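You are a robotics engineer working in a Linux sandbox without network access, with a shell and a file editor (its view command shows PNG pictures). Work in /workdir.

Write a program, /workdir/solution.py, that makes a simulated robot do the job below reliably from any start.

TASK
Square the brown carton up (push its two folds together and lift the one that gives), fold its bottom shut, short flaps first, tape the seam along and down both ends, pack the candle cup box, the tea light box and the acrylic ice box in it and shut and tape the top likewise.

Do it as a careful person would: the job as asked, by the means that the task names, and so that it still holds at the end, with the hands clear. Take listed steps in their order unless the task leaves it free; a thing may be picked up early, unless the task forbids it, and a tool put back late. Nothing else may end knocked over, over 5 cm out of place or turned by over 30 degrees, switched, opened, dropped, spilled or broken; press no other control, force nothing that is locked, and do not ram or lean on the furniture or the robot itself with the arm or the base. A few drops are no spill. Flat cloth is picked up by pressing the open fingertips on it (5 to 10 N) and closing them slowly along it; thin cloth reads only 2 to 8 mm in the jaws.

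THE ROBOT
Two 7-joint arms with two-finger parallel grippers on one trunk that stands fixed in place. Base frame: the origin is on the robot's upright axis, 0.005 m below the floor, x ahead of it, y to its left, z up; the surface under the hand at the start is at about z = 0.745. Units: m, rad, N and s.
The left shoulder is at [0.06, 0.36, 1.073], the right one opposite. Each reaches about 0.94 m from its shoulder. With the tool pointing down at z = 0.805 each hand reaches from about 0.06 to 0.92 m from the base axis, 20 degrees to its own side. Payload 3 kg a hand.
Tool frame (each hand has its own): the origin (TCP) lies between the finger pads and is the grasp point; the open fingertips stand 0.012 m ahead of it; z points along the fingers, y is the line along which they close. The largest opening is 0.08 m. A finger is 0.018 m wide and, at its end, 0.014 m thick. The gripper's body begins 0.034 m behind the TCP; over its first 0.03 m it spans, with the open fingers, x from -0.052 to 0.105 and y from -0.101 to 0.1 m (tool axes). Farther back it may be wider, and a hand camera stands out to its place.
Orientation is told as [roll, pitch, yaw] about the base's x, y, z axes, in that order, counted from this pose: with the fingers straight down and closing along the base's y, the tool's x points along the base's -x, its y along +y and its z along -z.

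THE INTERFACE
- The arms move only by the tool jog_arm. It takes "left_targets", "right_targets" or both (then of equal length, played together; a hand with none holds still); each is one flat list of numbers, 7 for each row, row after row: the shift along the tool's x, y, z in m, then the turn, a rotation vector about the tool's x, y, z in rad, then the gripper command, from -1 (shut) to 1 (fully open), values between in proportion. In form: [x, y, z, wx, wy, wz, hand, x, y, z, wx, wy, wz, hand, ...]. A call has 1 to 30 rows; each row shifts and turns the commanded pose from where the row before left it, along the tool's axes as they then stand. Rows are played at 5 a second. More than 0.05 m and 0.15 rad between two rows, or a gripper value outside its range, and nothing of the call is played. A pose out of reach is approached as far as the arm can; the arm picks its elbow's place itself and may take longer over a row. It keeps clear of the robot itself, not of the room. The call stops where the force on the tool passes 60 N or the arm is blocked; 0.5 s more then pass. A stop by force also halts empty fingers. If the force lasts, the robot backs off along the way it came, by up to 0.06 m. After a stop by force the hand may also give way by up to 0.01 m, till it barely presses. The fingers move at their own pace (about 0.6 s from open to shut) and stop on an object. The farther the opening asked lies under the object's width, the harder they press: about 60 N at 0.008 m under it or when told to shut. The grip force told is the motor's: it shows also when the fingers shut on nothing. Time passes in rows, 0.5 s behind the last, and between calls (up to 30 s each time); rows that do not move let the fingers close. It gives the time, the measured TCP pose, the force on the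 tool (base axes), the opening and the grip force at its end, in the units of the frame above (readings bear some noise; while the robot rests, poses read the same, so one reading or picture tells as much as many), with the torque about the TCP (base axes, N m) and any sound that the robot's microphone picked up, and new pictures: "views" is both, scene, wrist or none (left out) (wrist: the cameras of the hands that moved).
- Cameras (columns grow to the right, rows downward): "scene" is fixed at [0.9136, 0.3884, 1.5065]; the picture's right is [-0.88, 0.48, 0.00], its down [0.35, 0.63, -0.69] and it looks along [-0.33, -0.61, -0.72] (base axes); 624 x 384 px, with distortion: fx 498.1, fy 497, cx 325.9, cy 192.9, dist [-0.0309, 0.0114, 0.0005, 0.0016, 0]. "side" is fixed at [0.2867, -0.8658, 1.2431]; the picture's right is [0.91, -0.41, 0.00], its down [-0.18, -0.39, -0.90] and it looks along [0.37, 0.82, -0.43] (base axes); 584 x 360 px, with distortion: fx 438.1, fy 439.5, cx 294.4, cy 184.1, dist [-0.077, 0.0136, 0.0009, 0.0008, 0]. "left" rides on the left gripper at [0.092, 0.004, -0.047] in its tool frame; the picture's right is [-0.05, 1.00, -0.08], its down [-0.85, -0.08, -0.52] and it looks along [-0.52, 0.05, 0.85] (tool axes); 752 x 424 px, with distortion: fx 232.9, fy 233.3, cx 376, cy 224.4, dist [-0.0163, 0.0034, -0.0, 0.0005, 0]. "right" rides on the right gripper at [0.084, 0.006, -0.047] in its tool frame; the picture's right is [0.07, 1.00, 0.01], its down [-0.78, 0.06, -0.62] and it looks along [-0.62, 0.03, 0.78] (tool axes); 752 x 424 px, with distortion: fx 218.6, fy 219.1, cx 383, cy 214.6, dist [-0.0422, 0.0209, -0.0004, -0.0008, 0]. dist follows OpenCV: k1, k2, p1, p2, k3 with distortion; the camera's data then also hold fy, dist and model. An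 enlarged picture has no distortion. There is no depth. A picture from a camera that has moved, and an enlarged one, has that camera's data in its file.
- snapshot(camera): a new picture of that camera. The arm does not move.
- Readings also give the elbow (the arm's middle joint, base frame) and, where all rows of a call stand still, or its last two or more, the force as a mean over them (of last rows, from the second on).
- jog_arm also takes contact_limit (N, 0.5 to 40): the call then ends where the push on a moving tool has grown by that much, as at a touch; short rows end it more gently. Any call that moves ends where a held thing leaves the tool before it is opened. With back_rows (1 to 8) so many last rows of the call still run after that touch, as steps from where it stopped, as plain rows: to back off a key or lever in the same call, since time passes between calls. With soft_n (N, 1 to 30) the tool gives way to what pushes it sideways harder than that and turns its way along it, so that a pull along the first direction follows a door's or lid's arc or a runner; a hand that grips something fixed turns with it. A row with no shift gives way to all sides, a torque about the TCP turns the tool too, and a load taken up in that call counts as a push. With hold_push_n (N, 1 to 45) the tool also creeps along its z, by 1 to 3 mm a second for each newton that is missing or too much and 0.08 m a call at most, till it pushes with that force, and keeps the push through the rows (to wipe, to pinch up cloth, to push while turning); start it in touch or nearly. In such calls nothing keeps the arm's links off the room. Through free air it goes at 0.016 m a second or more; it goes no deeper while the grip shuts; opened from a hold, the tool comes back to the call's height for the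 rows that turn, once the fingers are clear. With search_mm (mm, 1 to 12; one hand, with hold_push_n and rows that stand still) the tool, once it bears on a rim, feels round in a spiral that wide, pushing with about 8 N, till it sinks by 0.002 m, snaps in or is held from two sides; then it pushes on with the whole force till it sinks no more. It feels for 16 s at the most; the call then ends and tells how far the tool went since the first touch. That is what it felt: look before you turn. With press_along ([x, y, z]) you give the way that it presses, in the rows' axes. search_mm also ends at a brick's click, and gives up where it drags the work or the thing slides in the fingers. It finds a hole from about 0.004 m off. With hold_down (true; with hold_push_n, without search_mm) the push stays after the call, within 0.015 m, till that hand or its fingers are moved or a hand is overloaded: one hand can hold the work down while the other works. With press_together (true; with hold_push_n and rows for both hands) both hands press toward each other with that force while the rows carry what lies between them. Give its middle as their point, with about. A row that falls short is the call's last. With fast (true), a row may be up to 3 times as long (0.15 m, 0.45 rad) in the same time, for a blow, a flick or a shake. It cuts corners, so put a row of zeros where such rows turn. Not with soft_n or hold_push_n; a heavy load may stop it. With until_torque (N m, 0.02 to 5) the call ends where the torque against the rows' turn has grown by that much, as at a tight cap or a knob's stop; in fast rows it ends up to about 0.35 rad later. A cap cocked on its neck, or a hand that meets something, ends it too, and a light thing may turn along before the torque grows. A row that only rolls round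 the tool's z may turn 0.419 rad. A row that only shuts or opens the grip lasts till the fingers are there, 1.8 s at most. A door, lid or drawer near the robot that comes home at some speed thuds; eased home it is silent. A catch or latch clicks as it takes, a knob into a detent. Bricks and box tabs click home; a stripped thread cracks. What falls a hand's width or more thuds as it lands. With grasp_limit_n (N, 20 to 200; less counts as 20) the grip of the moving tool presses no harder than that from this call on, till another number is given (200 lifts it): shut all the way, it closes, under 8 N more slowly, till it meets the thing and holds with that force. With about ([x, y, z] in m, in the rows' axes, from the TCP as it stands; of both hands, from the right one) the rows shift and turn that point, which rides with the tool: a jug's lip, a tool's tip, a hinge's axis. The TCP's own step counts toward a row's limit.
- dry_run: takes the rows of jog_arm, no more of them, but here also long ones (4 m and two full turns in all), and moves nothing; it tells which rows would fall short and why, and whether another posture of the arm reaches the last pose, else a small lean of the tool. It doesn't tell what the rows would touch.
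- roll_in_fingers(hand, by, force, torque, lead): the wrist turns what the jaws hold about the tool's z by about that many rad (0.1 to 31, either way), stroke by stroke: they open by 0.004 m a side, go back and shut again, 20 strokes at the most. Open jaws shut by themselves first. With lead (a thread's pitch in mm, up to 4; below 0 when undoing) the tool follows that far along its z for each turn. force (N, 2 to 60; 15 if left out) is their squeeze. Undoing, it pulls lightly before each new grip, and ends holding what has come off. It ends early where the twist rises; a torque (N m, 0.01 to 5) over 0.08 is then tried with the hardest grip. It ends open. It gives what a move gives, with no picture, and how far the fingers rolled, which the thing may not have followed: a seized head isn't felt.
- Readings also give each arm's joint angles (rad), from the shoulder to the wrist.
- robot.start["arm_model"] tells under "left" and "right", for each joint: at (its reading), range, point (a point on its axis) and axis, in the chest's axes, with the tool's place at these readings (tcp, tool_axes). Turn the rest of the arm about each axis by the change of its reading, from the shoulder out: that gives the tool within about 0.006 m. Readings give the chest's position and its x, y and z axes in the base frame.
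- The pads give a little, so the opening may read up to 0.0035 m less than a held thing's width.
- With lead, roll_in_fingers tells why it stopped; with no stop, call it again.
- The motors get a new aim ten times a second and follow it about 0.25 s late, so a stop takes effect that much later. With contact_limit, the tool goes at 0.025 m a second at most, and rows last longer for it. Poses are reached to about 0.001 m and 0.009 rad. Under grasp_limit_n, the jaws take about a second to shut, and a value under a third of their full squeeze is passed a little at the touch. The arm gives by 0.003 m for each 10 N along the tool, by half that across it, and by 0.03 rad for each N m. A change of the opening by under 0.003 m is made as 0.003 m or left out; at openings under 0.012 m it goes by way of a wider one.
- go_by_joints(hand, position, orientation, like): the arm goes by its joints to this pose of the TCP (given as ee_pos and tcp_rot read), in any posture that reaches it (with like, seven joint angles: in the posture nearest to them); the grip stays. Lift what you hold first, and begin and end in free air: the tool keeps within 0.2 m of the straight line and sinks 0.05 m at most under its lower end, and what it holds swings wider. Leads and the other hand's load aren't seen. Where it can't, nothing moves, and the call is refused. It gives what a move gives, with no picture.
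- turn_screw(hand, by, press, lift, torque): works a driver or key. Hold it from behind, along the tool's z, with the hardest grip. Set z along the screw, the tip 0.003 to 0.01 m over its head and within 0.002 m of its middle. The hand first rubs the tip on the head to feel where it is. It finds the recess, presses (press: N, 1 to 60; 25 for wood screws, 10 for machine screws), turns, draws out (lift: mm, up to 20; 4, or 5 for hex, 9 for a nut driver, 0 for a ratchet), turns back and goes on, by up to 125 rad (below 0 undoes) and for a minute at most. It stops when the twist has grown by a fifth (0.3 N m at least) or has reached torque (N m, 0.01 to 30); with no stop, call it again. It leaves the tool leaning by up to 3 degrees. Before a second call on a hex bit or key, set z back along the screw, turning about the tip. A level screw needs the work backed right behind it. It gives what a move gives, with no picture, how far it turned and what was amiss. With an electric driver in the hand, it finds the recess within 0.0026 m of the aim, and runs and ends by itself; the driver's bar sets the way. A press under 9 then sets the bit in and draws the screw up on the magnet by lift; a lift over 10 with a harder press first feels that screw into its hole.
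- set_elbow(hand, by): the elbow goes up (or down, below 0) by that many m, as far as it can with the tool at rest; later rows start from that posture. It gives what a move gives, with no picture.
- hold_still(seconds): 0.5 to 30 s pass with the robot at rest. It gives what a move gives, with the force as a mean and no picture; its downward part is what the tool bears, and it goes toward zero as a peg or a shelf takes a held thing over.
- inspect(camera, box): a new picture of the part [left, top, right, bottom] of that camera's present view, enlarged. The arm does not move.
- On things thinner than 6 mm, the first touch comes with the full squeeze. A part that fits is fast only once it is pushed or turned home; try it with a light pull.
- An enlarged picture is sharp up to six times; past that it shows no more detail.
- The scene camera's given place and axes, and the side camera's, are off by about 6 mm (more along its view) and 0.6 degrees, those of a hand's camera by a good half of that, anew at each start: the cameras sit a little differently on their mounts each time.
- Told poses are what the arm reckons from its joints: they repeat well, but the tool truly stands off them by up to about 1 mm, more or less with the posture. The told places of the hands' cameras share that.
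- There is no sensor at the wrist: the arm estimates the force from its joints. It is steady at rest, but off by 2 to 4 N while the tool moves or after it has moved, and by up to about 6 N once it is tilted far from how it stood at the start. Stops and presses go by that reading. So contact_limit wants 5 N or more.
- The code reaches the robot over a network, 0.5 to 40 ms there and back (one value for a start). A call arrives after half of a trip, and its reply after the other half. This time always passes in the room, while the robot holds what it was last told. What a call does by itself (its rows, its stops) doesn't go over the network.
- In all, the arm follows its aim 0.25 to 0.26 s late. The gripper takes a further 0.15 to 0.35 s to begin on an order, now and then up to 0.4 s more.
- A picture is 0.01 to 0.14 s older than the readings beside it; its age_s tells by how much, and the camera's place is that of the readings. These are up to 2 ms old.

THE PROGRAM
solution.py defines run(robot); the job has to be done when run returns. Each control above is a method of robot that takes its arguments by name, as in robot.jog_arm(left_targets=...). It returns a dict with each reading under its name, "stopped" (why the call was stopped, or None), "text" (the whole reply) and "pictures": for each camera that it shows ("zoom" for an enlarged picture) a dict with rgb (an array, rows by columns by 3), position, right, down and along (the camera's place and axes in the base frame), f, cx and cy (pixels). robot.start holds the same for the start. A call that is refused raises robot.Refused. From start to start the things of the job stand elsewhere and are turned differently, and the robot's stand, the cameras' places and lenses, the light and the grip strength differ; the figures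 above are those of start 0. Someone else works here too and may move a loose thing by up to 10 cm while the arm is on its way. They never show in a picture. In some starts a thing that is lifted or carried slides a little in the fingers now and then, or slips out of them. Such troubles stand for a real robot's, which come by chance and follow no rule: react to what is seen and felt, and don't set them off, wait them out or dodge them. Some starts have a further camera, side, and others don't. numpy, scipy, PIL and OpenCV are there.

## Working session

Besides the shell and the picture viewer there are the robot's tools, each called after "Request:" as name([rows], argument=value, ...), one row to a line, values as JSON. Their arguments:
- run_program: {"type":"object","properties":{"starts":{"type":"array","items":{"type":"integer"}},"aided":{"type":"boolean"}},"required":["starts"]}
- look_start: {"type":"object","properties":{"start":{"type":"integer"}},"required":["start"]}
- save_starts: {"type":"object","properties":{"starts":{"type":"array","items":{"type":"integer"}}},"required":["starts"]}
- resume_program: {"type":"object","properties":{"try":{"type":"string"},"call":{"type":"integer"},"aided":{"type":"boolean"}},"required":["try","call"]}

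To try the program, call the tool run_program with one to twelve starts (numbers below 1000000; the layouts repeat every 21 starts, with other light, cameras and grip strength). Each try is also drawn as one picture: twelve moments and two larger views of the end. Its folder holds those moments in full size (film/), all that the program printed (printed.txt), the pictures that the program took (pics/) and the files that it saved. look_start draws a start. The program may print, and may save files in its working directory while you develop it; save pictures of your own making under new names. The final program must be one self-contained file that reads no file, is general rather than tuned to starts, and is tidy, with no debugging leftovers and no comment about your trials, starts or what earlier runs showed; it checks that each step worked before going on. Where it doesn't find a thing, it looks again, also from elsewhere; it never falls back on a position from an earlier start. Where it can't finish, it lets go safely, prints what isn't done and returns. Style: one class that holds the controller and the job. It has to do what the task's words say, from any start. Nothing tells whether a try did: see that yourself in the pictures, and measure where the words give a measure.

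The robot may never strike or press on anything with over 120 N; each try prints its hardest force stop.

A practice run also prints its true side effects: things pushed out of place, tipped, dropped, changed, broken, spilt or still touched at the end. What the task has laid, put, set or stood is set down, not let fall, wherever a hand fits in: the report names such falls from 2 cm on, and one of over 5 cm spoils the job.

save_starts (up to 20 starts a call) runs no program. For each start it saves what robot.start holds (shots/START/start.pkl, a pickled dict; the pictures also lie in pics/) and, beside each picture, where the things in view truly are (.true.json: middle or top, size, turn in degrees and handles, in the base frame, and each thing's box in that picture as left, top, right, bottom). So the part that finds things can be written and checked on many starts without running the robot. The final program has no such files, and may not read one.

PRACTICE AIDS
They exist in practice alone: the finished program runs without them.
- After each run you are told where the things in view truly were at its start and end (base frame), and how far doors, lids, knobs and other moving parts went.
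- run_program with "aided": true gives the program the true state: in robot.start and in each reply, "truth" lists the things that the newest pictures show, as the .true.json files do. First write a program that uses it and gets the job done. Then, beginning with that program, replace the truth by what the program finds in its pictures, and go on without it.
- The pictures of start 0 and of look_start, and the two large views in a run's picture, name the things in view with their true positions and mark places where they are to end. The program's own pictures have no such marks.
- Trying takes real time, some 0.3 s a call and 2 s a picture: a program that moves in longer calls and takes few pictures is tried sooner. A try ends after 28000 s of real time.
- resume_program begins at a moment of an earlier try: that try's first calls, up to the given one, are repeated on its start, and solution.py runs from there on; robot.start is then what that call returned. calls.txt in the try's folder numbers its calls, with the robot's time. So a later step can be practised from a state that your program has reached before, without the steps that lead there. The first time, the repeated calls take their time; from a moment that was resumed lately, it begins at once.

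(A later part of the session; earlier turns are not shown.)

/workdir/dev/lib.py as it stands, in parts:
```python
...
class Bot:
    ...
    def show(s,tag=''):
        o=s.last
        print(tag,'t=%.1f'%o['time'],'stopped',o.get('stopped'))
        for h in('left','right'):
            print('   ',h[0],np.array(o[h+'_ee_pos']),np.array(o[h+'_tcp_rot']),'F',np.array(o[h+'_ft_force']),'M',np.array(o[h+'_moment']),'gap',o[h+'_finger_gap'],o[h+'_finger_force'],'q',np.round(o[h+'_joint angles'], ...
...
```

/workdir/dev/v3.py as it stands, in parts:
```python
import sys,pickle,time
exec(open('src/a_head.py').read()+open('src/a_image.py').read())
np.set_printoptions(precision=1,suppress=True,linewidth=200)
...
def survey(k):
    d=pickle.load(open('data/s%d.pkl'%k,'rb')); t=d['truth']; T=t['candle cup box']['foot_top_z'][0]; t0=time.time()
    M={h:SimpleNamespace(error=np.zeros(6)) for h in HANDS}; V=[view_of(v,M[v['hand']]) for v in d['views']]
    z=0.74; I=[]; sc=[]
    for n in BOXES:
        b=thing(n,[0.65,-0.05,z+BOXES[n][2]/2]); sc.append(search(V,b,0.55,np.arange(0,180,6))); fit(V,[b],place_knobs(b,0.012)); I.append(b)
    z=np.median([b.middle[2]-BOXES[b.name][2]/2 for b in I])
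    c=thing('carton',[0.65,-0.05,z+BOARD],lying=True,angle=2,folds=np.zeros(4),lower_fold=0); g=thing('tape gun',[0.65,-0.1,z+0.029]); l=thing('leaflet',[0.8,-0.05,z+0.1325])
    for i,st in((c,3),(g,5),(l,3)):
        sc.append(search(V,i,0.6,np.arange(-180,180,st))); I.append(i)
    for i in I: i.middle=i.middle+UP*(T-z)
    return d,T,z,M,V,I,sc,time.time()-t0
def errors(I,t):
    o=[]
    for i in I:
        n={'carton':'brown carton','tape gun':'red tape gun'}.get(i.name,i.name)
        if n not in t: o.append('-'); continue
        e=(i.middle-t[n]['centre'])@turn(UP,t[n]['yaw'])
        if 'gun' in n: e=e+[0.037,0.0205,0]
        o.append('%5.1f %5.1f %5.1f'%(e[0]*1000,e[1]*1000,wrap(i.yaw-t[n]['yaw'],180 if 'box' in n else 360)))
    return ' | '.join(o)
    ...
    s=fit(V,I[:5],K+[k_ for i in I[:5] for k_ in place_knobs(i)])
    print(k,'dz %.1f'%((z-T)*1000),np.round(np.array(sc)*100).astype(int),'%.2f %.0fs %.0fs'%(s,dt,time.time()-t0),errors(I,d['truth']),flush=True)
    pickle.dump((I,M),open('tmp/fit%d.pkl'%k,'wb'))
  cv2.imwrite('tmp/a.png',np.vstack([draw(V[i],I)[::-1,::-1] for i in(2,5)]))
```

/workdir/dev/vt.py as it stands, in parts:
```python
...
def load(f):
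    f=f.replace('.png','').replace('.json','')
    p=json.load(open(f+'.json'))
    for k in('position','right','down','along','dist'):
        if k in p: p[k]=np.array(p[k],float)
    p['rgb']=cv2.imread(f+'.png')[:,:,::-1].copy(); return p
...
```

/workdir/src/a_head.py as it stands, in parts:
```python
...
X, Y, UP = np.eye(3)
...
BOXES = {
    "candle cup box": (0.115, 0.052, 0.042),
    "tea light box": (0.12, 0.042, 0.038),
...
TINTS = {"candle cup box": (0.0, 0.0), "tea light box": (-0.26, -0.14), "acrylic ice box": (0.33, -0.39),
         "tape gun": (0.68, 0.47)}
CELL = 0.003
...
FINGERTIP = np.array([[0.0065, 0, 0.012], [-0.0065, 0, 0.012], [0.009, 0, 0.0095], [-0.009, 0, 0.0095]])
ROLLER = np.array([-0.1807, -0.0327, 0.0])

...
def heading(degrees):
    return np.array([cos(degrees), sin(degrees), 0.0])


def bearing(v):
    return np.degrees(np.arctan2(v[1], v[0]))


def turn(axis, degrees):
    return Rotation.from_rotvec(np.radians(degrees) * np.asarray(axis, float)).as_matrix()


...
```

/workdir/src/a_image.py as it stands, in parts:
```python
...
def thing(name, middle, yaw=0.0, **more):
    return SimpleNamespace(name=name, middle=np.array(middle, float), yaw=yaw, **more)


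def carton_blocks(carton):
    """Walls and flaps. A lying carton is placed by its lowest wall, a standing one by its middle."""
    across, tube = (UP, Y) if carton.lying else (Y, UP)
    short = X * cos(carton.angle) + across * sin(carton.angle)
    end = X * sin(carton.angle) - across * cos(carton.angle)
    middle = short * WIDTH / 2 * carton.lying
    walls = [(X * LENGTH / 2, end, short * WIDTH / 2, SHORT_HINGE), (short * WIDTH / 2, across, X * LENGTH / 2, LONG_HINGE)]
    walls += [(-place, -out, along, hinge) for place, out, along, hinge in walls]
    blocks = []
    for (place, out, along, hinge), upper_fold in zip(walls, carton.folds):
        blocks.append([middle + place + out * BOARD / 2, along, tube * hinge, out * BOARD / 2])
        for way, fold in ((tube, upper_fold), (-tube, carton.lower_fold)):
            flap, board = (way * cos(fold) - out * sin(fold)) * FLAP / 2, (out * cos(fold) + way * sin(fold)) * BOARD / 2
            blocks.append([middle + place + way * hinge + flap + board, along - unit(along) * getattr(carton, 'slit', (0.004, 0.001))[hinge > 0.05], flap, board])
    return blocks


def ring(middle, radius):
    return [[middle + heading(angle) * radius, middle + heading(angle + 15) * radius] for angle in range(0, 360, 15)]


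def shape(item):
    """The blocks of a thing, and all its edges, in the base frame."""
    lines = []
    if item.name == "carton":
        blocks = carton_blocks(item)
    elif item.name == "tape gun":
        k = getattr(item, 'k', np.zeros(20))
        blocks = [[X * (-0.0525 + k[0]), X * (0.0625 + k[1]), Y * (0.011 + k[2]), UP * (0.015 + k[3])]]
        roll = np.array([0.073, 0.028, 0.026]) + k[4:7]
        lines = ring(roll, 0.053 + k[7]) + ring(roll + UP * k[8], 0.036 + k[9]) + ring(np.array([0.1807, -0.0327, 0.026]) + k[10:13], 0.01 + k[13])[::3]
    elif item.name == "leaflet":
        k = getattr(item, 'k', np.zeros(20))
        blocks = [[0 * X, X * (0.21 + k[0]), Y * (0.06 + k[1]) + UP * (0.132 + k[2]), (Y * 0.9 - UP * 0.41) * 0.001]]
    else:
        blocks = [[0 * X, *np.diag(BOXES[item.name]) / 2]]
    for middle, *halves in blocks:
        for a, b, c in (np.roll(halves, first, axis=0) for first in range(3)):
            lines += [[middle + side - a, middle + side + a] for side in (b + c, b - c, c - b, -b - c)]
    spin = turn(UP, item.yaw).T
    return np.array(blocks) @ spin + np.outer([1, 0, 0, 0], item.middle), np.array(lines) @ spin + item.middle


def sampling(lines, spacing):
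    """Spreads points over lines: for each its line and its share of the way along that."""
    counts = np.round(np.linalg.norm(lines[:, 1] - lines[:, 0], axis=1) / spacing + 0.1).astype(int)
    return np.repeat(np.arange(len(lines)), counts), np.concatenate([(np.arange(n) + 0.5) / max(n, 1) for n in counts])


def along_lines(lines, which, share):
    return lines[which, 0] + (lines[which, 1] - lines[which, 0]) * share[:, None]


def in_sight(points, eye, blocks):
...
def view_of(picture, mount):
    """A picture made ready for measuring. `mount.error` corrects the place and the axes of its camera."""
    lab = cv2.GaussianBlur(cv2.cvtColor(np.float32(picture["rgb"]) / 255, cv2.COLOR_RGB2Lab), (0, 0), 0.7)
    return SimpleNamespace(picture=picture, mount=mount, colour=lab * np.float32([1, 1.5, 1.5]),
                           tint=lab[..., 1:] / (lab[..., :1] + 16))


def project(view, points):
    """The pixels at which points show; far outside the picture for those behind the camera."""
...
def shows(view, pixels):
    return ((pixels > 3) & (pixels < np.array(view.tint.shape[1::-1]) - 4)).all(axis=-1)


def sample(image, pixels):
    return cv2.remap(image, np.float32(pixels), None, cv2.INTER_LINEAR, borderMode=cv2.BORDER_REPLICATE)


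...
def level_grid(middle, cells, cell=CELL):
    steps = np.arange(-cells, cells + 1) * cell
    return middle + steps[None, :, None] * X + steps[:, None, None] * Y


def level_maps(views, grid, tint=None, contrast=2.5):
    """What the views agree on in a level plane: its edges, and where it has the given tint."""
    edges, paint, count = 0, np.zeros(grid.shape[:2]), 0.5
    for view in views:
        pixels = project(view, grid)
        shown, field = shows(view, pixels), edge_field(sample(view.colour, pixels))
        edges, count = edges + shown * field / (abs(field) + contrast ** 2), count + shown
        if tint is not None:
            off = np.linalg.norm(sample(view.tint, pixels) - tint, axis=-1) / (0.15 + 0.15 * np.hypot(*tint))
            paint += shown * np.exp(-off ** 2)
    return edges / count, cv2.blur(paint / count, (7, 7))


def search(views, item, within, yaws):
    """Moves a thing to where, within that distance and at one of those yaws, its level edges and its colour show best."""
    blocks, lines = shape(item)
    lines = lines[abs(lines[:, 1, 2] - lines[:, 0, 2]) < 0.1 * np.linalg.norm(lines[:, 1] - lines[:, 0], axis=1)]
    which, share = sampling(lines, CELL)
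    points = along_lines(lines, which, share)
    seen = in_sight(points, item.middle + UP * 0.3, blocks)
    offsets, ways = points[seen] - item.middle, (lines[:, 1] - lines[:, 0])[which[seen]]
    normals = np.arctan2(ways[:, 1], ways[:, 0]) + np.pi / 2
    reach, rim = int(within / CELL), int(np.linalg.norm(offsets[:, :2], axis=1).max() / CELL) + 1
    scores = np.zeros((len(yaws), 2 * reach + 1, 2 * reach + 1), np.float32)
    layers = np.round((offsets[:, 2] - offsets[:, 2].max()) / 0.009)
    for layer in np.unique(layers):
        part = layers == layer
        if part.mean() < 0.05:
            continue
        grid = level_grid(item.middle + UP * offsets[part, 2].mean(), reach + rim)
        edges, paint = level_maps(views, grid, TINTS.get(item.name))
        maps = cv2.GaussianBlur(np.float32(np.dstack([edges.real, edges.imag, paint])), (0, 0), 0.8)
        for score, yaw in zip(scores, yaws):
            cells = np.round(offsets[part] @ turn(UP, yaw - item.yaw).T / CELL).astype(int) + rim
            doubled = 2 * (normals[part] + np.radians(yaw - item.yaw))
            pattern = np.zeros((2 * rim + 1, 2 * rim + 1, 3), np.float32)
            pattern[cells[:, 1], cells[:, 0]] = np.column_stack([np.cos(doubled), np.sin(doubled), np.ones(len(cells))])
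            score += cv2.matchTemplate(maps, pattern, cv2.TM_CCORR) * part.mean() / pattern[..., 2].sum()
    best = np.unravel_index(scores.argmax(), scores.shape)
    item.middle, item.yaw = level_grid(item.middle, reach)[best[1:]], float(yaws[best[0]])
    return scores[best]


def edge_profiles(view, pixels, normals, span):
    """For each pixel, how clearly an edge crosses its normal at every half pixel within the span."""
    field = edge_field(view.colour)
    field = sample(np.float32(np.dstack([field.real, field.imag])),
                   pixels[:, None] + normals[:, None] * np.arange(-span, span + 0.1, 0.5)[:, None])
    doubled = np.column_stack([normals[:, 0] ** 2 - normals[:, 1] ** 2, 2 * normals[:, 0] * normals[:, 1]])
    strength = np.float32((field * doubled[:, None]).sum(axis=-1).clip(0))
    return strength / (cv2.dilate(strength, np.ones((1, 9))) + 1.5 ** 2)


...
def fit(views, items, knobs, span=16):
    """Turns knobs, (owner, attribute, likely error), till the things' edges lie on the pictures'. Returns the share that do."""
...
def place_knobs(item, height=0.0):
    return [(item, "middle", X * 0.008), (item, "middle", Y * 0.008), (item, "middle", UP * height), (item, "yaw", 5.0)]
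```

```bash
cd /workdir && python3 - <<'E'
s=open('src/a_image.py').read()
a=s.index('    elif item.name == "tape gun":'); b=s.index('    else:\n        blocks = [[0 * X')
s=s[:a]+'''    elif item.name == "tape gun":
        blocks = [[X * -0.0515 - UP * 0.002, X * 0.0625, Y * 0.01, UP * 0.023]]
        lines = ring(ROLL_TOP, 0.054) + ring(ROLL_TOP, 0.037)
    elif item.name == "leaflet":
        blocks = [[Y * -0.024, X * 0.21, Y * 0.072 + UP * 0.129, (Y * 0.87 - UP * 0.49) * 0.001]]
'''+s[b:]
s=s.replace("getattr(carton, 'slit', (0.004, 0.001))[hinge > 0.05]","0.003")
a=s.index('def search('); b=s.index('def edge_profiles')
s=s[:a]+'''def candidates(views, item, within, yaws):
    """Yields (score, middle, yaw), best first: where within that distance a thing's level edges and its colour show."""
    blocks, lines = shape(item)
    lines = lines[abs(lines[:, 1, 2] - lines[:, 0, 2]) < 0.1 * np.linalg.norm(lines[:, 1] - lines[:, 0], axis=1)]
    which, share = sampling(lines, CELL)
    points = along_lines(lines, which, share)
    seen = in_sight(points, item.middle + UP * 0.3, blocks)
    offsets, outward = points[seen] - item.middle, np.cross(UP, (lines[:, 1] - lines[:, 0])[which[seen]])
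    outward /= np.copysign(np.linalg.norm(outward, axis=1), (outward * offsets).sum(axis=1))[:, None]
    reach, rim = int(within / CELL), int(np.linalg.norm(offsets[:, :2], axis=1).max() / CELL) + 6
    scores = np.zeros((len(yaws), 2 * reach + 1, 2 * reach + 1), np.float32)
    layers = np.round((offsets[:, 2] - offsets[:, 2].max()) / 0.009)
    for part in (layers == layer for layer in np.unique(layers) if np.mean(layers == layer) > 0.05):
        grid = level_grid(item.middle + UP * offsets[part, 2].mean(), reach + rim)
        edges, paint = level_maps(views, grid, TINTS.get(item.name))
        maps = cv2.GaussianBlur(np.float32(np.dstack([edges.real, edges.imag, paint])), (0, 0), 0.8)
        for score, yaw in zip(scores, yaws):
            places, outs = (vectors[part] @ turn(UP, yaw - item.yaw).T for vectors in (offsets, outward))
            doubled = (outs[:, 0] + 1j * outs[:, 1]) ** 2
            pattern = np.zeros((2 * rim + 1, 2 * rim + 1, 3), np.float32)
            for channel, aside, weight in ((0, 0, doubled.real), (1, 0, doubled.imag), (2, -0.01, 1), (2, 0.012, -0.8)):
                cells = np.round((places + outs * aside) / CELL).astype(int) + rim
                np.add.at(pattern, (cells[:, 1], cells[:, 0], channel), weight)
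            score += cv2.matchTemplate(maps, pattern, cv2.TM_CCORR) / len(offsets)
    grid = level_grid(item.middle, reach)
    while scores.max() > 0:
        best = np.unravel_index(scores.argmax(), scores.shape)
        yield float(scores[best]), grid[best[1:]], float(yaws[best[0]])
        scores[:, np.linalg.norm(grid - grid[best[1:]], axis=-1) < rim * CELL / 2] = 0


'''+s[b:]
s=s.replace("cv2.blur(paint / count, (7, 7))","cv2.blur(paint / count, (3, 3))")
s+='''def locate(views, item, within, yaws, tries=3, height=0.0):
    """Moves a thing to the place that the pictures bear out best. Returns the share of its edges that show there."""
    found = []
    for _, (score, middle, yaw) in zip(range(tries), candidates(views, item, within, yaws)):
        trial = SimpleNamespace(**{**vars(item), "middle": middle, "yaw": yaw})
        support = fit(views, [trial], place_knobs(trial, height))
        found.append((score + 2 * support, support, trial))
    item.dbg = sorted([round(f[0], 2) for f in found])[::-1][:2]
    _, support, trial = max(found, key=lambda entry: entry[0], default=(0, 0.0, item))
    item.middle, item.yaw = trial.middle, trial.yaw
    return support


def table_edges(views, height, inside):
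    """The four square-set lines, (outward normal, offset), that show best round the points known to be on the table."""
    grid = level_grid(np.r_[inside.mean(axis=0)[:2], height], 230)
    edges = level_maps(views, grid, contrast=5.0)[0]
    points, edges = grid[abs(edges) > 0.15], edges[abs(edges) > 0.15]
    lines = []
    for angle in np.arange(0, 360, 0.5):
        normal, least = heading(angle), (inside @ heading(angle)).max()
        cells = ((points @ normal - least) / CELL + 1).clip(0, 150).astype(int)
        votes = np.bincount(cells, (edges * np.exp(-2j * np.radians(angle))).real.clip(0) ** 2, 151)[1:-1]
        votes = np.convolve(votes, [-1, -1, 0, 1, 2, 1, 0, -1, -1], "same")
        lines.append((votes.max(), normal, least + (votes.argmax() + 0.5) * CELL))
    return [line for line in max((lines[first::180] for first in range(180)), key=lambda four: sum(line[0] for line in four))]


'''
open('src/a_image.py','w').write(s)
h=open('src/a_head.py').read()
h=h.replace('"tape gun": (0.68, 0.47)}','"tape gun": (0.68, 0.47), "leaflet": (0.0, 0.05)}')
h=h.replace('ROLLER = ','ROLL_TOP = np.array([0.074, 0.0267, 0.024])\nROLLER = ')
open('src/a_head.py','w').write(h)
v=open('dev/v3.py').read()
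v=v.replace("sc.append(search(V,b,0.55,np.arange(0,180,6))); fit(V,[b],place_knobs(b,0.012))","sc.append(locate(V,b,0.55,np.arange(0,180,6),3,0.012))")
v=v.replace("sc.append(search(V,i,0.6,np.arange(-180,180,st)))","sc.append(locate(V,i,0.6,np.arange(-180,180,st) if i is not l else np.arange(-90,90,2),8 if i is l else 3))")
v=v.replace("errors(I,d['truth']),flush=True)","errors(I,d['truth']),[int(100*(i.dbg[0]-i.dbg[1])) for i in I],flush=True)").replace("'%5.1f %5.1f %5.1f'","'%.0f %.0f %.0f'")
open('dev/v3.py','w').write(v)
E
export OMP_NUM_THREADS=1 OPENCV_FOR_THREADS_NUM=1; (python3 dev/v3.py 0 1 2 3 4 5 6 7 8 9 > tmp/o1.txt &) ; python3 dev/v3.py 10 11 12 13 14 15 16 17 18 19 20 > tmp/o2.txt; cat tmp/o1.txt tmp/o2.txt | sed 's/  */ /g'
cat > dev/v6.py <<'E'
import sys; sys.path.insert(0,'dev')
from v3 import *
ims=[]; S={}
for k in range(21):
    d=pickle.load(open('data/s%d.pkl'%k,'rb')); t=d['truth']; I,M=pickle.load(open('tmp/fit%d.pkl'%k,'rb')); V=[view_of(v,M[v['hand']]) for v in d['views']]; T=t['candle cup box']['foot_top_z'][0]
    E=table_edges(V,T,np.array([i.middle for i in I])); print(k,sorted([(round(bearing(e[1])),round(e[0])) for e in E]),end='; '); S[k]=(T,I,[e[1:] for e in E])
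    o=np.array([0.7,-0.1,T]); g=level_grid(o,140,0.0045)
    st=[]
    for v in V:
        p=project(v,g); a=sample(v.picture['rgb'],p).astype(float); a[~shows(v,p)]=np.nan; st.append(a)
    im=np.nan_to_num(np.nanmedian(st,0)).astype(np.uint8)[:,:,::-1].copy(); px=lambda P:tuple(int(round(a)) for a in (P-o)[:2]/0.0045+140)
    for e in E: cv2.line(im,px(e[1]*e[2]+np.cross(UP,e[1])*2),px(e[1]*e[2]-np.cross(UP,e[1])*2),(255,0,0))
    for i in I:
        for a,b in shape(i)[1]: cv2.line(im,px(a),px(b),(0,160,0))
    im=im.transpose(1,0,2)[::-1,::-1].copy(); cv2.putText(im,str(k),(4,16),0,0.6,(0,0,255),2); ims.append(im)
while len(ims)%6: ims.append(im*0)
cv2.imwrite('tmp/a.png',np.vstack([np.hstack(ims[i:i+6]) for i in range(0,len(ims),6)])); pickle.dump(S,open('data/scenes.pkl','wb'))
E
python3 -W ignore dev/v6.py
```

```text
0 dz 5.4 [67 79 75 47 47 49] 0.63 18s 2s -0 0 -0 | -1 -1 0 | 1 1 1 | -0 2 0 | -1 5 -1 | -2 6 0 [129, 141, 128, 33, 50, 38]
1 dz 4.9 [53 59 57 39 47 45] 0.58 18s 2s 0 0 1 | -0 0 0 | -0 0 0 | -0 3 1 | -3 17 -10 | - [82, 104, 114, 19, 29, 18]
2 dz -1.2 [46 51 52 36 52 43] 0.56 18s 2s 1 0 -0 | 1 0 1 | 0 -1 -0 | -0 2 -0 | - | - [93, 93, 69, 30, 38, 19]
3 dz -2.0 [49 60 61 39 58 26] 0.57 18s 2s 2 -0 -0 | 1 -0 0 | -1 0 0 | 1 2 0 | -2 5 -2 | 879 16 -19 [98, 106, 102, 27, 52, 8]
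4 dz 0.9 [50 62 49 40 46 52] 0.57 18s 2s 1 0 -1 | -1 -0 -0 | 0 -2 -1 | -1 1 -0 | - | - [76, 102, 84, 28, 34, 44]
5 dz 2.5 [63 71 73 46 46 58] 0.59 18s 2s -0 0 0 | -0 -0 0 | 0 -0 0 | -0 2 0 | -1 7 -2 | -1 2 -0 [114, 117, 135, 38, 28, 52]
6 dz -1.9 [50 57 46 39 45 44] 0.58 18s 2s 0 -1 -0 | -1 -0 -0 | -1 1 1 | 1 3 0 | -1 6 -3 | -1 -1 -0 [102, 83, 42, 25, 25, 24]
7 dz -2.7 [52 60 58 43 53 26] 0.61 18s 2s -1 -0 -0 | 0 0 -0 | -1 -0 -0 | -1 1 -1 | - | - [80, 111, 99, 30, 21, 2]
8 dz 4.0 [52 63 59 43 47 47] 0.56 19s 2s -0 -1 -0 | 0 -1 -0 | -1 -0 -0 | -0 3 0 | - | 2 1 -1 [82, 127, 113, 29, 39, 52]
9 dz 4.7 [56 66 60 40 48 50] 0.54 18s 2s 0 -0 -0 | -0 0 -1 | 1 0 -1 | -1 2 -1 | - | -0 0 0 [96, 106, 102, 27, 20, 41]
10 dz -0.1 [60 54 48 39 56 52] 0.56 18s 2s 1 2 0 | -1 -1 0 | 0 1 1 | 0 -3 -0 | -1 5 -2 | 8 -0 -0 [87, 61, 54, 32, 39, 56]
11 dz 2.6 [76 86 77 41 49 53] 0.56 18s 2s 0 1 0 | 1 -0 0 | 1 -1 -0 | -0 2 0 | -2 7 -2 | 1 -1 0 [86, 149, 82, 35, 39, 36]
12 dz -1.9 [51 57 62 39 47 57] 0.55 18s 2s -2 -2 -1 | 2 -1 0 | 2 1 1 | 0 4 -1 | 1 3 -1 | - [80, 118, 143, 34, 31, 43]
13 dz 8.5 [49 57 63 36 45 30] 0.54 19s 2s 3 -2 -0 | -0 1 0 | 0 -1 0 | 0 1 -0 | 1 4 -0 | 411 -127 -177 [69, 100, 122, 29, 47, 28]
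14 dz 1.9 [48 47 50 35 46 37] 0.53 18s 2s -0 -1 1 | -2 1 -1 | -1 1 0 | -1 2 -1 | -1 7 -1 | 1 -2 0 [109, 44, 76, 29, 36, 32]
15 dz -0.6 [49 53 54 40 53 43] 0.56 18s 2s 1 0 0 | 1 -1 -0 | 1 -0 0 | 0 4 0 | - | 2 10 -1 [86, 94, 80, 35, 23, 44]
16 dz -0.2 [57 63 57 43 50 41] 0.57 19s 2s -1 0 -1 | 0 -1 0 | -1 1 -0 | -2 -0 -1 | -2 6 -1 | 339 -225 -176 [85, 111, 91, 34, 35, 3]
17 dz 3.6 [65 81 72 44 60 24] 0.60 18s 2s -1 0 1 | 0 1 1 | 0 0 -1 | 1 2 -0 | -1 5 -1 | -970 409 150 [87, 119, 119, 35, 64, 11]
18 dz -8.2 [49 47 55 37 37 36] 0.58 19s 2s 0 1 0 | -1 -4 -0 | -1 -2 0 | -1 3 -0 | -1 7 -2 | 470 -63 -179 [58, 31, 60, 28, 26, 13]
19 dz -2.5 [58 68 65 40 53 26] 0.59 18s 2s 0 1 -0 | -1 -0 -1 | -0 -0 -0 | -1 -4 0 | -2 5 -2 | 380 12 -168 [66, 114, 44, 32, 31, 14]
20 dz -2.7 [48 61 55 36 55 47] 0.55 18s 2s 1 -2 -0 | 1 0 0 | 0 -3 -1 | 1 2 -0 | - | 5 5 -0 [88, 116, 79, 24, 32, 43]
0 [(-172, 271), (-81, 18), (8, 60), (98, 187)]; 1 [(-147, 327), (-58, 9), (32, 28), (123, 405)]; 2 [(-146, 209), (-57, 15), (34, 33), (124, 224)]; 3 [(-142, 782), (-52, 0), (38, 29), (128, 342)]; 4 [(-142, 471), (-52, 18), (38, 27), (128, 381)]; 5 [(-137, 558), (-47, 2), (43, 47), (133, 321)]; 6 [(-146, 605), (-56, 3), (34, 13), (124, 426)]; 7 [(-150, 491), (-60, 3), (30, 41), (120, 455)]; 8 [(-136, 235), (-45, 1), (44, 30), (134, 280)]; 9 [(-149, 544), (-58, 1), (32, 44), (122, 380)]; 10 [(-120, 580), (-31, 52), (60, 15), (150, 240)]; 11 [(-144, 644), (-54, 3), (36, 12), (126, 424)]; 12 [(-145, 561), (-55, 5), (35, 16), (125, 376)]; 13 [(-102, 1), (-12, 50), (78, 311), (168, 550)]; 14 [(-179, 428), (-88, 22), (2, 53), (92, 310)]; 15 [(-145, 405), (-55, 4), (35, 13), (125, 340)]; 16 [(-94, 20), (-4, 67), (86, 388), (176, 563)]; 17 [(-98, 6), (-8, 3), (82, 0), (172, 310)]; 18 [(-178, 472), (-88, 1), (2, 55), (92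, 311)]; 19 [(-101, 4), (-11, 34), (80, 316), (170, 351)]; 20 [(-149, 504), (-59, 7), (31, 16), (121, 369)]; 
```

View /workdir/tmp/a.png

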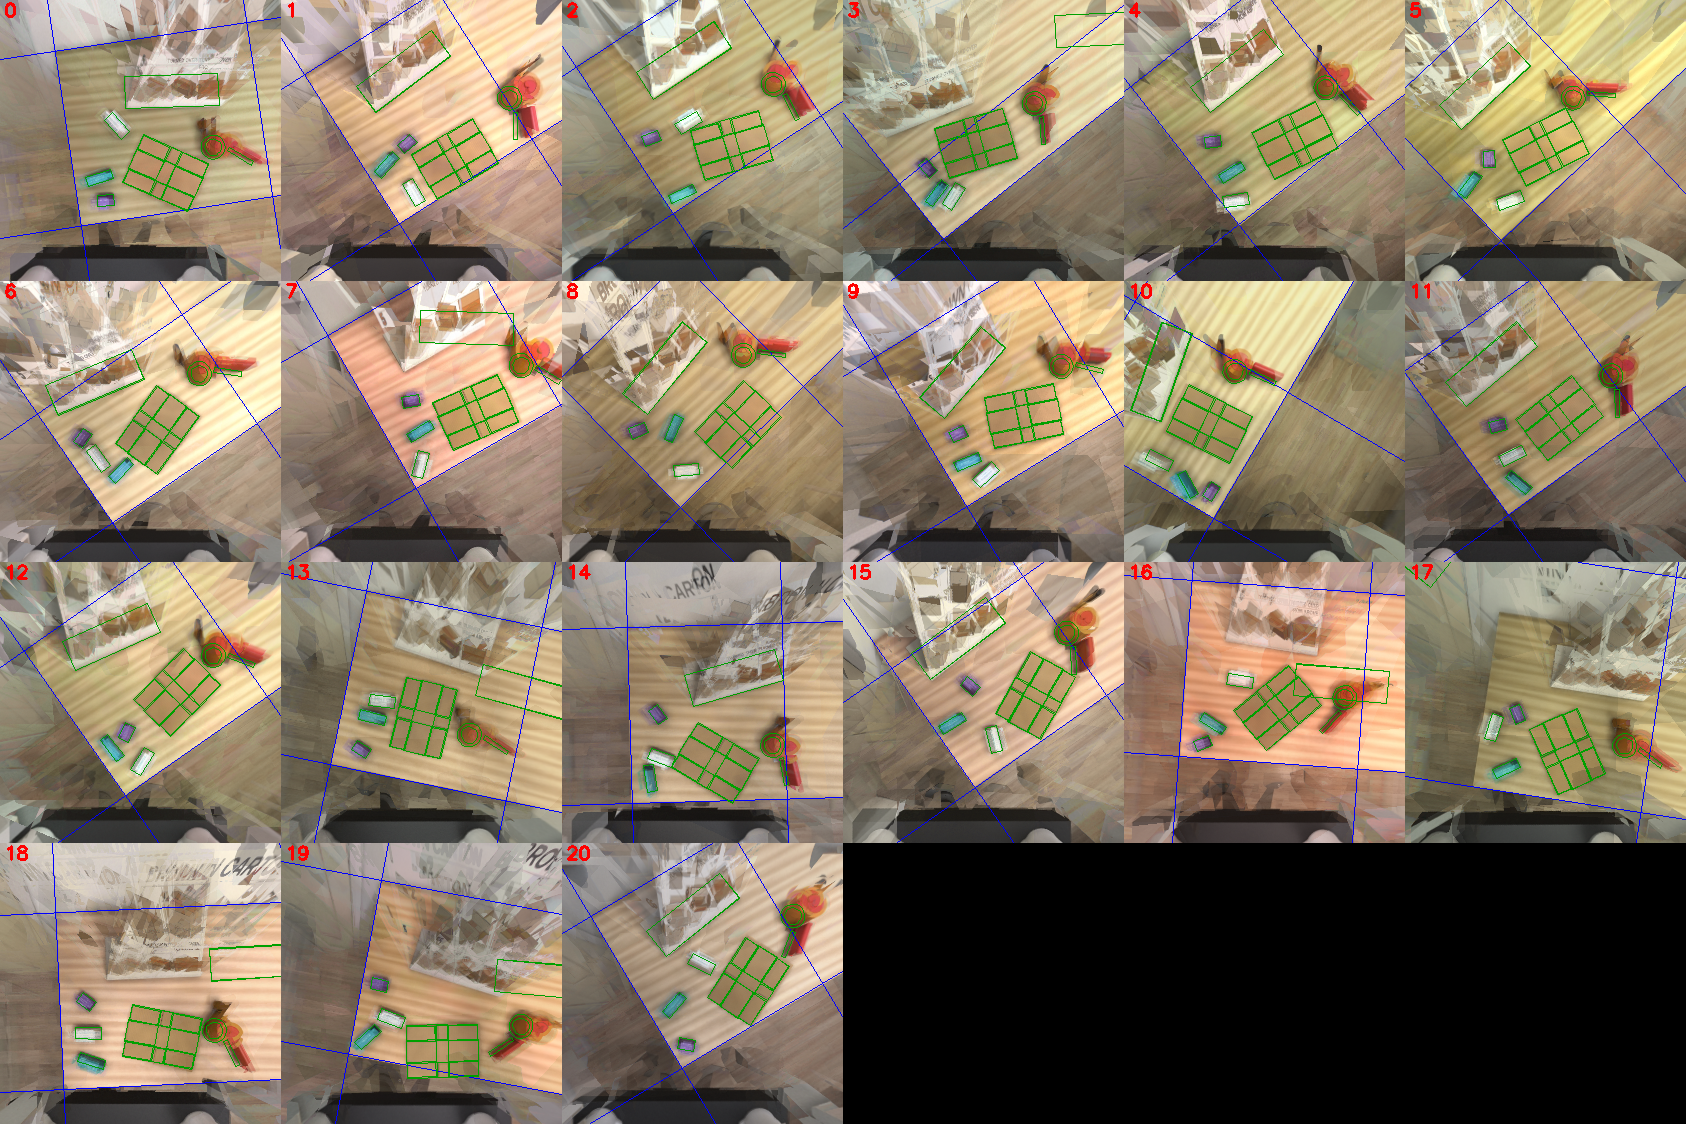

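```bash
cd /workdir && cat > dev/v5.py <<'E'
import sys; sys.path.insert(0,'dev')
from v3 import *
acc=0;acc2=0;acc3=0;N=0
for k in (0,13,14,16,17,18,19,3,11,1,5,6,10):
    d=pickle.load(open('data/s%d.pkl'%k,'rb')); t=d['truth']; I,M=pickle.load(open('tmp/fit%d.pkl'%k,'rb')); V=[view_of(v,M[v['hand']]) for v in d['views']]
    l=t['red tape gun']; u=heading(l['yaw']); n=heading(l['yaw']+90); c=np.array(l['centre'])-0.037*u-0.0205*n; c[2]=t['candle cup box']['foot_top_z'][0]
    g1=c-0.06*u+np.arange(0.07,-0.01,-0.0005)[:,None,None]*UP+np.arange(-0.04,0.04,0.0005)[None,:,None]*n
    g2=c+0.003*n+np.arange(0.07,-0.01,-0.0005)[:,None,None]*UP+np.arange(-0.14,0.04,0.0005)[None,:,None]*u
    g3=c+0.035*UP+np.arange(0.04,-0.04,-0.0005)[:,None,None]*n+np.arange(-0.14,0.04,0.0005)[None,:,None]*u
    for v in V:
        red=lambda g:(sample(v.tint,project(v,g))[...,0]>0.42)
        if shows(v,project(v,g2)).all() and red(g2)[80,80:280].all(): acc=acc+np.hstack([red(g)[:160] for g in(g1,g2,g3)])*1.0; N+=1
im=cv2.resize(np.uint8(np.clip(acc/N,0,1)**5*255),None,fx=1.5,fy=1.5); im=np.dstack([im]*3); im[::30,:,2]=200; im[:,::30,2]=200
cv2.imwrite('tmp/a.png',im); print(N)
E
python3 dev/v5.py
```

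```text
45
```

View /workdir/tmp/a.png

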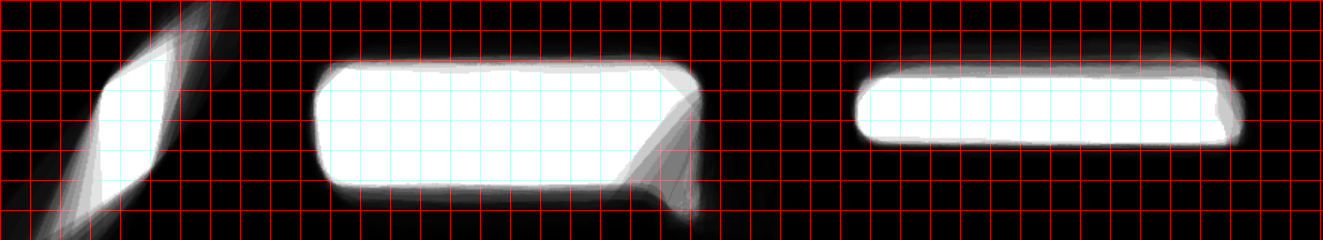

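```bash
cd /workdir && python3 - <<'E'
s=open('src/a_image.py').read()
s=s.replace("[[X * -0.0515 - UP * 0.002, X * 0.0625, Y * 0.01, UP * 0.023]]","[[X * -0.0515 - UP * 0.001, X * 0.063, Y * 0.0105, UP * 0.0155]]")
open('src/a_image.py','w').write(s)
h=open('src/a_head.py').read().replace('0.074, 0.0267, 0.024','0.074, 0.0275, 0.0245'); open('src/a_head.py','w').write(h)
v=open('dev/v3.py').read().replace('np.arange(-90,90,2)','np.arange(-180,20,2)').replace('0.037,0.0205','0.037,0.0168')
v=v.replace("np.round(np.array(sc)*100).astype(int),'%.2f %.0fs %.0fs'%(s,dt,time.time()-t0),errors(I,d['truth']),[int(100*(i.dbg[0]-i.dbg[1])) for i in I]","np.round(np.array(sc[4:])*100).astype(int),errors(I[4:],d['truth']),[int(100*(i.dbg[0]-i.dbg[1])) for i in I[4:]]")
open('dev/v3.py','w').write(v)
E
export OMP_NUM_THREADS=1 OPENCV_FOR_THREADS_NUM=1; (python3 dev/v3.py 0 1 2 3 4 5 6 7 8 9 > tmp/o1.txt &) ; python3 dev/v3.py 10 11 12 13 14 15 16 17 18 19 20 > tmp/o2.txt; cat tmp/o1.txt tmp/o2.txt | sed 's/  */ /g'
```

```text
0 dz 5.4 [50 49] -0 -1 0 | -2 6 0 [55, 38]
1 dz 4.9 [52 45] -0 -1 -0 | - [36, 18]
2 dz -1.2 [54 43] - | - [40, 19]
3 dz -2.0 [60 26] -0 -1 -0 | 879 16 -19 [60, 8]
4 dz 0.9 [48 52] - | - [42, 44]
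5 dz 2.5 [55 58] -0 0 -0 | -1 2 -0 [49, 52]
6 dz -1.9 [54 44] 0 -3 0 | -1 -1 -0 [55, 24]
7 dz -2.7 [59 26] - | - [36, 2]
8 dz 4.0 [53 47] - | 2 1 -1 [56, 52]
9 dz 4.7 [51 50] - | -0 0 0 [41, 41]
10 dz -0.1 [62 52] -0 -1 -1 | 8 -0 -0 [60, 56]
11 dz 2.6 [59 53] -1 1 -0 | 1 -1 0 [63, 50]
12 dz -1.9 [51 57] 2 -3 0 | - [42, 43]
13 dz 8.5 [48 38] 2 -0 -0 | -3 5 -0 [61, 34]
14 dz 1.9 [51 37] 0 0 1 | 1 -2 0 [50, 32]
15 dz -0.6 [62 43] - | 2 10 -1 [48, 40]
16 dz -0.2 [50 47] -1 1 -0 | -3 -6 -0 [38, 23]
17 dz 3.6 [64 52] -0 -0 -1 | -0 3 0 [81, 43]
18 dz -8.2 [37 22] 0 -0 -0 | 512 302 -2 [25, 2]
19 dz -2.5 [56 41] -2 -1 0 | 2 2 -1 [37, 38]
20 dz -2.7 [63 47] - | 5 5 -0 [56, 43]
```

```bash
cd /workdir && cat > dev/v5.py <<'E'
import sys; sys.path.insert(0,'dev')
from v3 import *
ims=[]
for k in (3,7,18):
    d=pickle.load(open('data/s%d.pkl'%k,'rb')); t=d['truth']; I,M=pickle.load(open('tmp/fit%d.pkl'%k,'rb')); V=[view_of(v,M[v['hand']]) for v in d['views']]; T=t['candle cup box']['foot_top_z'][0]
    l=thing('leaflet',[0.8,-0.05,T+0.1325]); print(k,t.get('leaflet',{}).get('centre'),t.get('leaflet',{}).get('yaw'))
    for _,(s,m,y) in zip(range(5),candidates(V,l,0.6,np.arange(-180,20,2))):
        x=thing('leaflet',m,y); print('  %.2f'%s,m*100,y,'%.2f'%fit(V,[x],place_knobs(x)),x.middle*100)
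    e,p=level_maps(V,level_grid(np.array([0.8,-0.05,T+0.004]),200),TINTS['leaflet']); ims.append(np.vstack([abs(e).T[::-1,::-1],p.T[::-1,::-1]]))
cv2.imwrite('tmp/a.png',np.hstack(ims)*255)
E
python3 dev/v5.py
```

```text
3 [0.879, 0.177, 0.868] -68.0
  0.61 [ 70.7 -65.   86.8] -52.0 0.22 [ 71.1 -65.5  86.8]
  0.61 [120.5 -59.6  86.8] -88.0 0.24 [120.9 -57.5  86.8]
  0.55 [ 92.6 -50.   86.8] -36.0 0.28 [ 92.2 -48.2  86.8]
  0.55 [119.9 -47.3  86.8] -86.0 0.18 [121.3 -47.   86.8]
  0.53 [87.8 18.1 86.8] -68.0 0.69 [88.  17.7 86.8]
7 None None
  0.66 [113.3 -30.8  87.9] -90.0 0.30 [112.7 -29.1  87.9]
  0.64 [111.2 -16.1  87.9] -60.0 0.77 [110.8 -15.5  87.9]
  0.58 [113.3 -43.1  87.9] -92.0 0.25 [114.2 -39.6  87.9]
  0.56 [ 61.4 -64.7  87.9] -60.0 0.25 [ 61.1 -64.   87.9]
  0.52 [ 86.3 -63.8  87.9] -64.0 0.34 [ 85.2 -67.4  87.9]
18 [0.818, -0.153, 0.868] -88.0
  0.78 [116.  -65.   86.8] -90.0 0.28 [115.2 -64.9  86.8]
  0.75 [116.3 -34.7  86.8] -90.0 0.17 [115.2 -33.8  86.8]
  0.72 [116.  -49.7  86.8] -90.0 0.20 [116.1 -47.9  86.8]
  0.67 [ 81.8 -15.2  86.8] -88.0 0.56 [ 81.9 -15.3  86.8]
  0.58 [116.  -22.4  86.8] -88.0 0.15 [115.8 -22.5  86.8][ WARN:0@16.007] global loadsave.cpp:1063 imwrite_ Unsupported depth image for selected encoder is fallbacked to CV_8U.
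```

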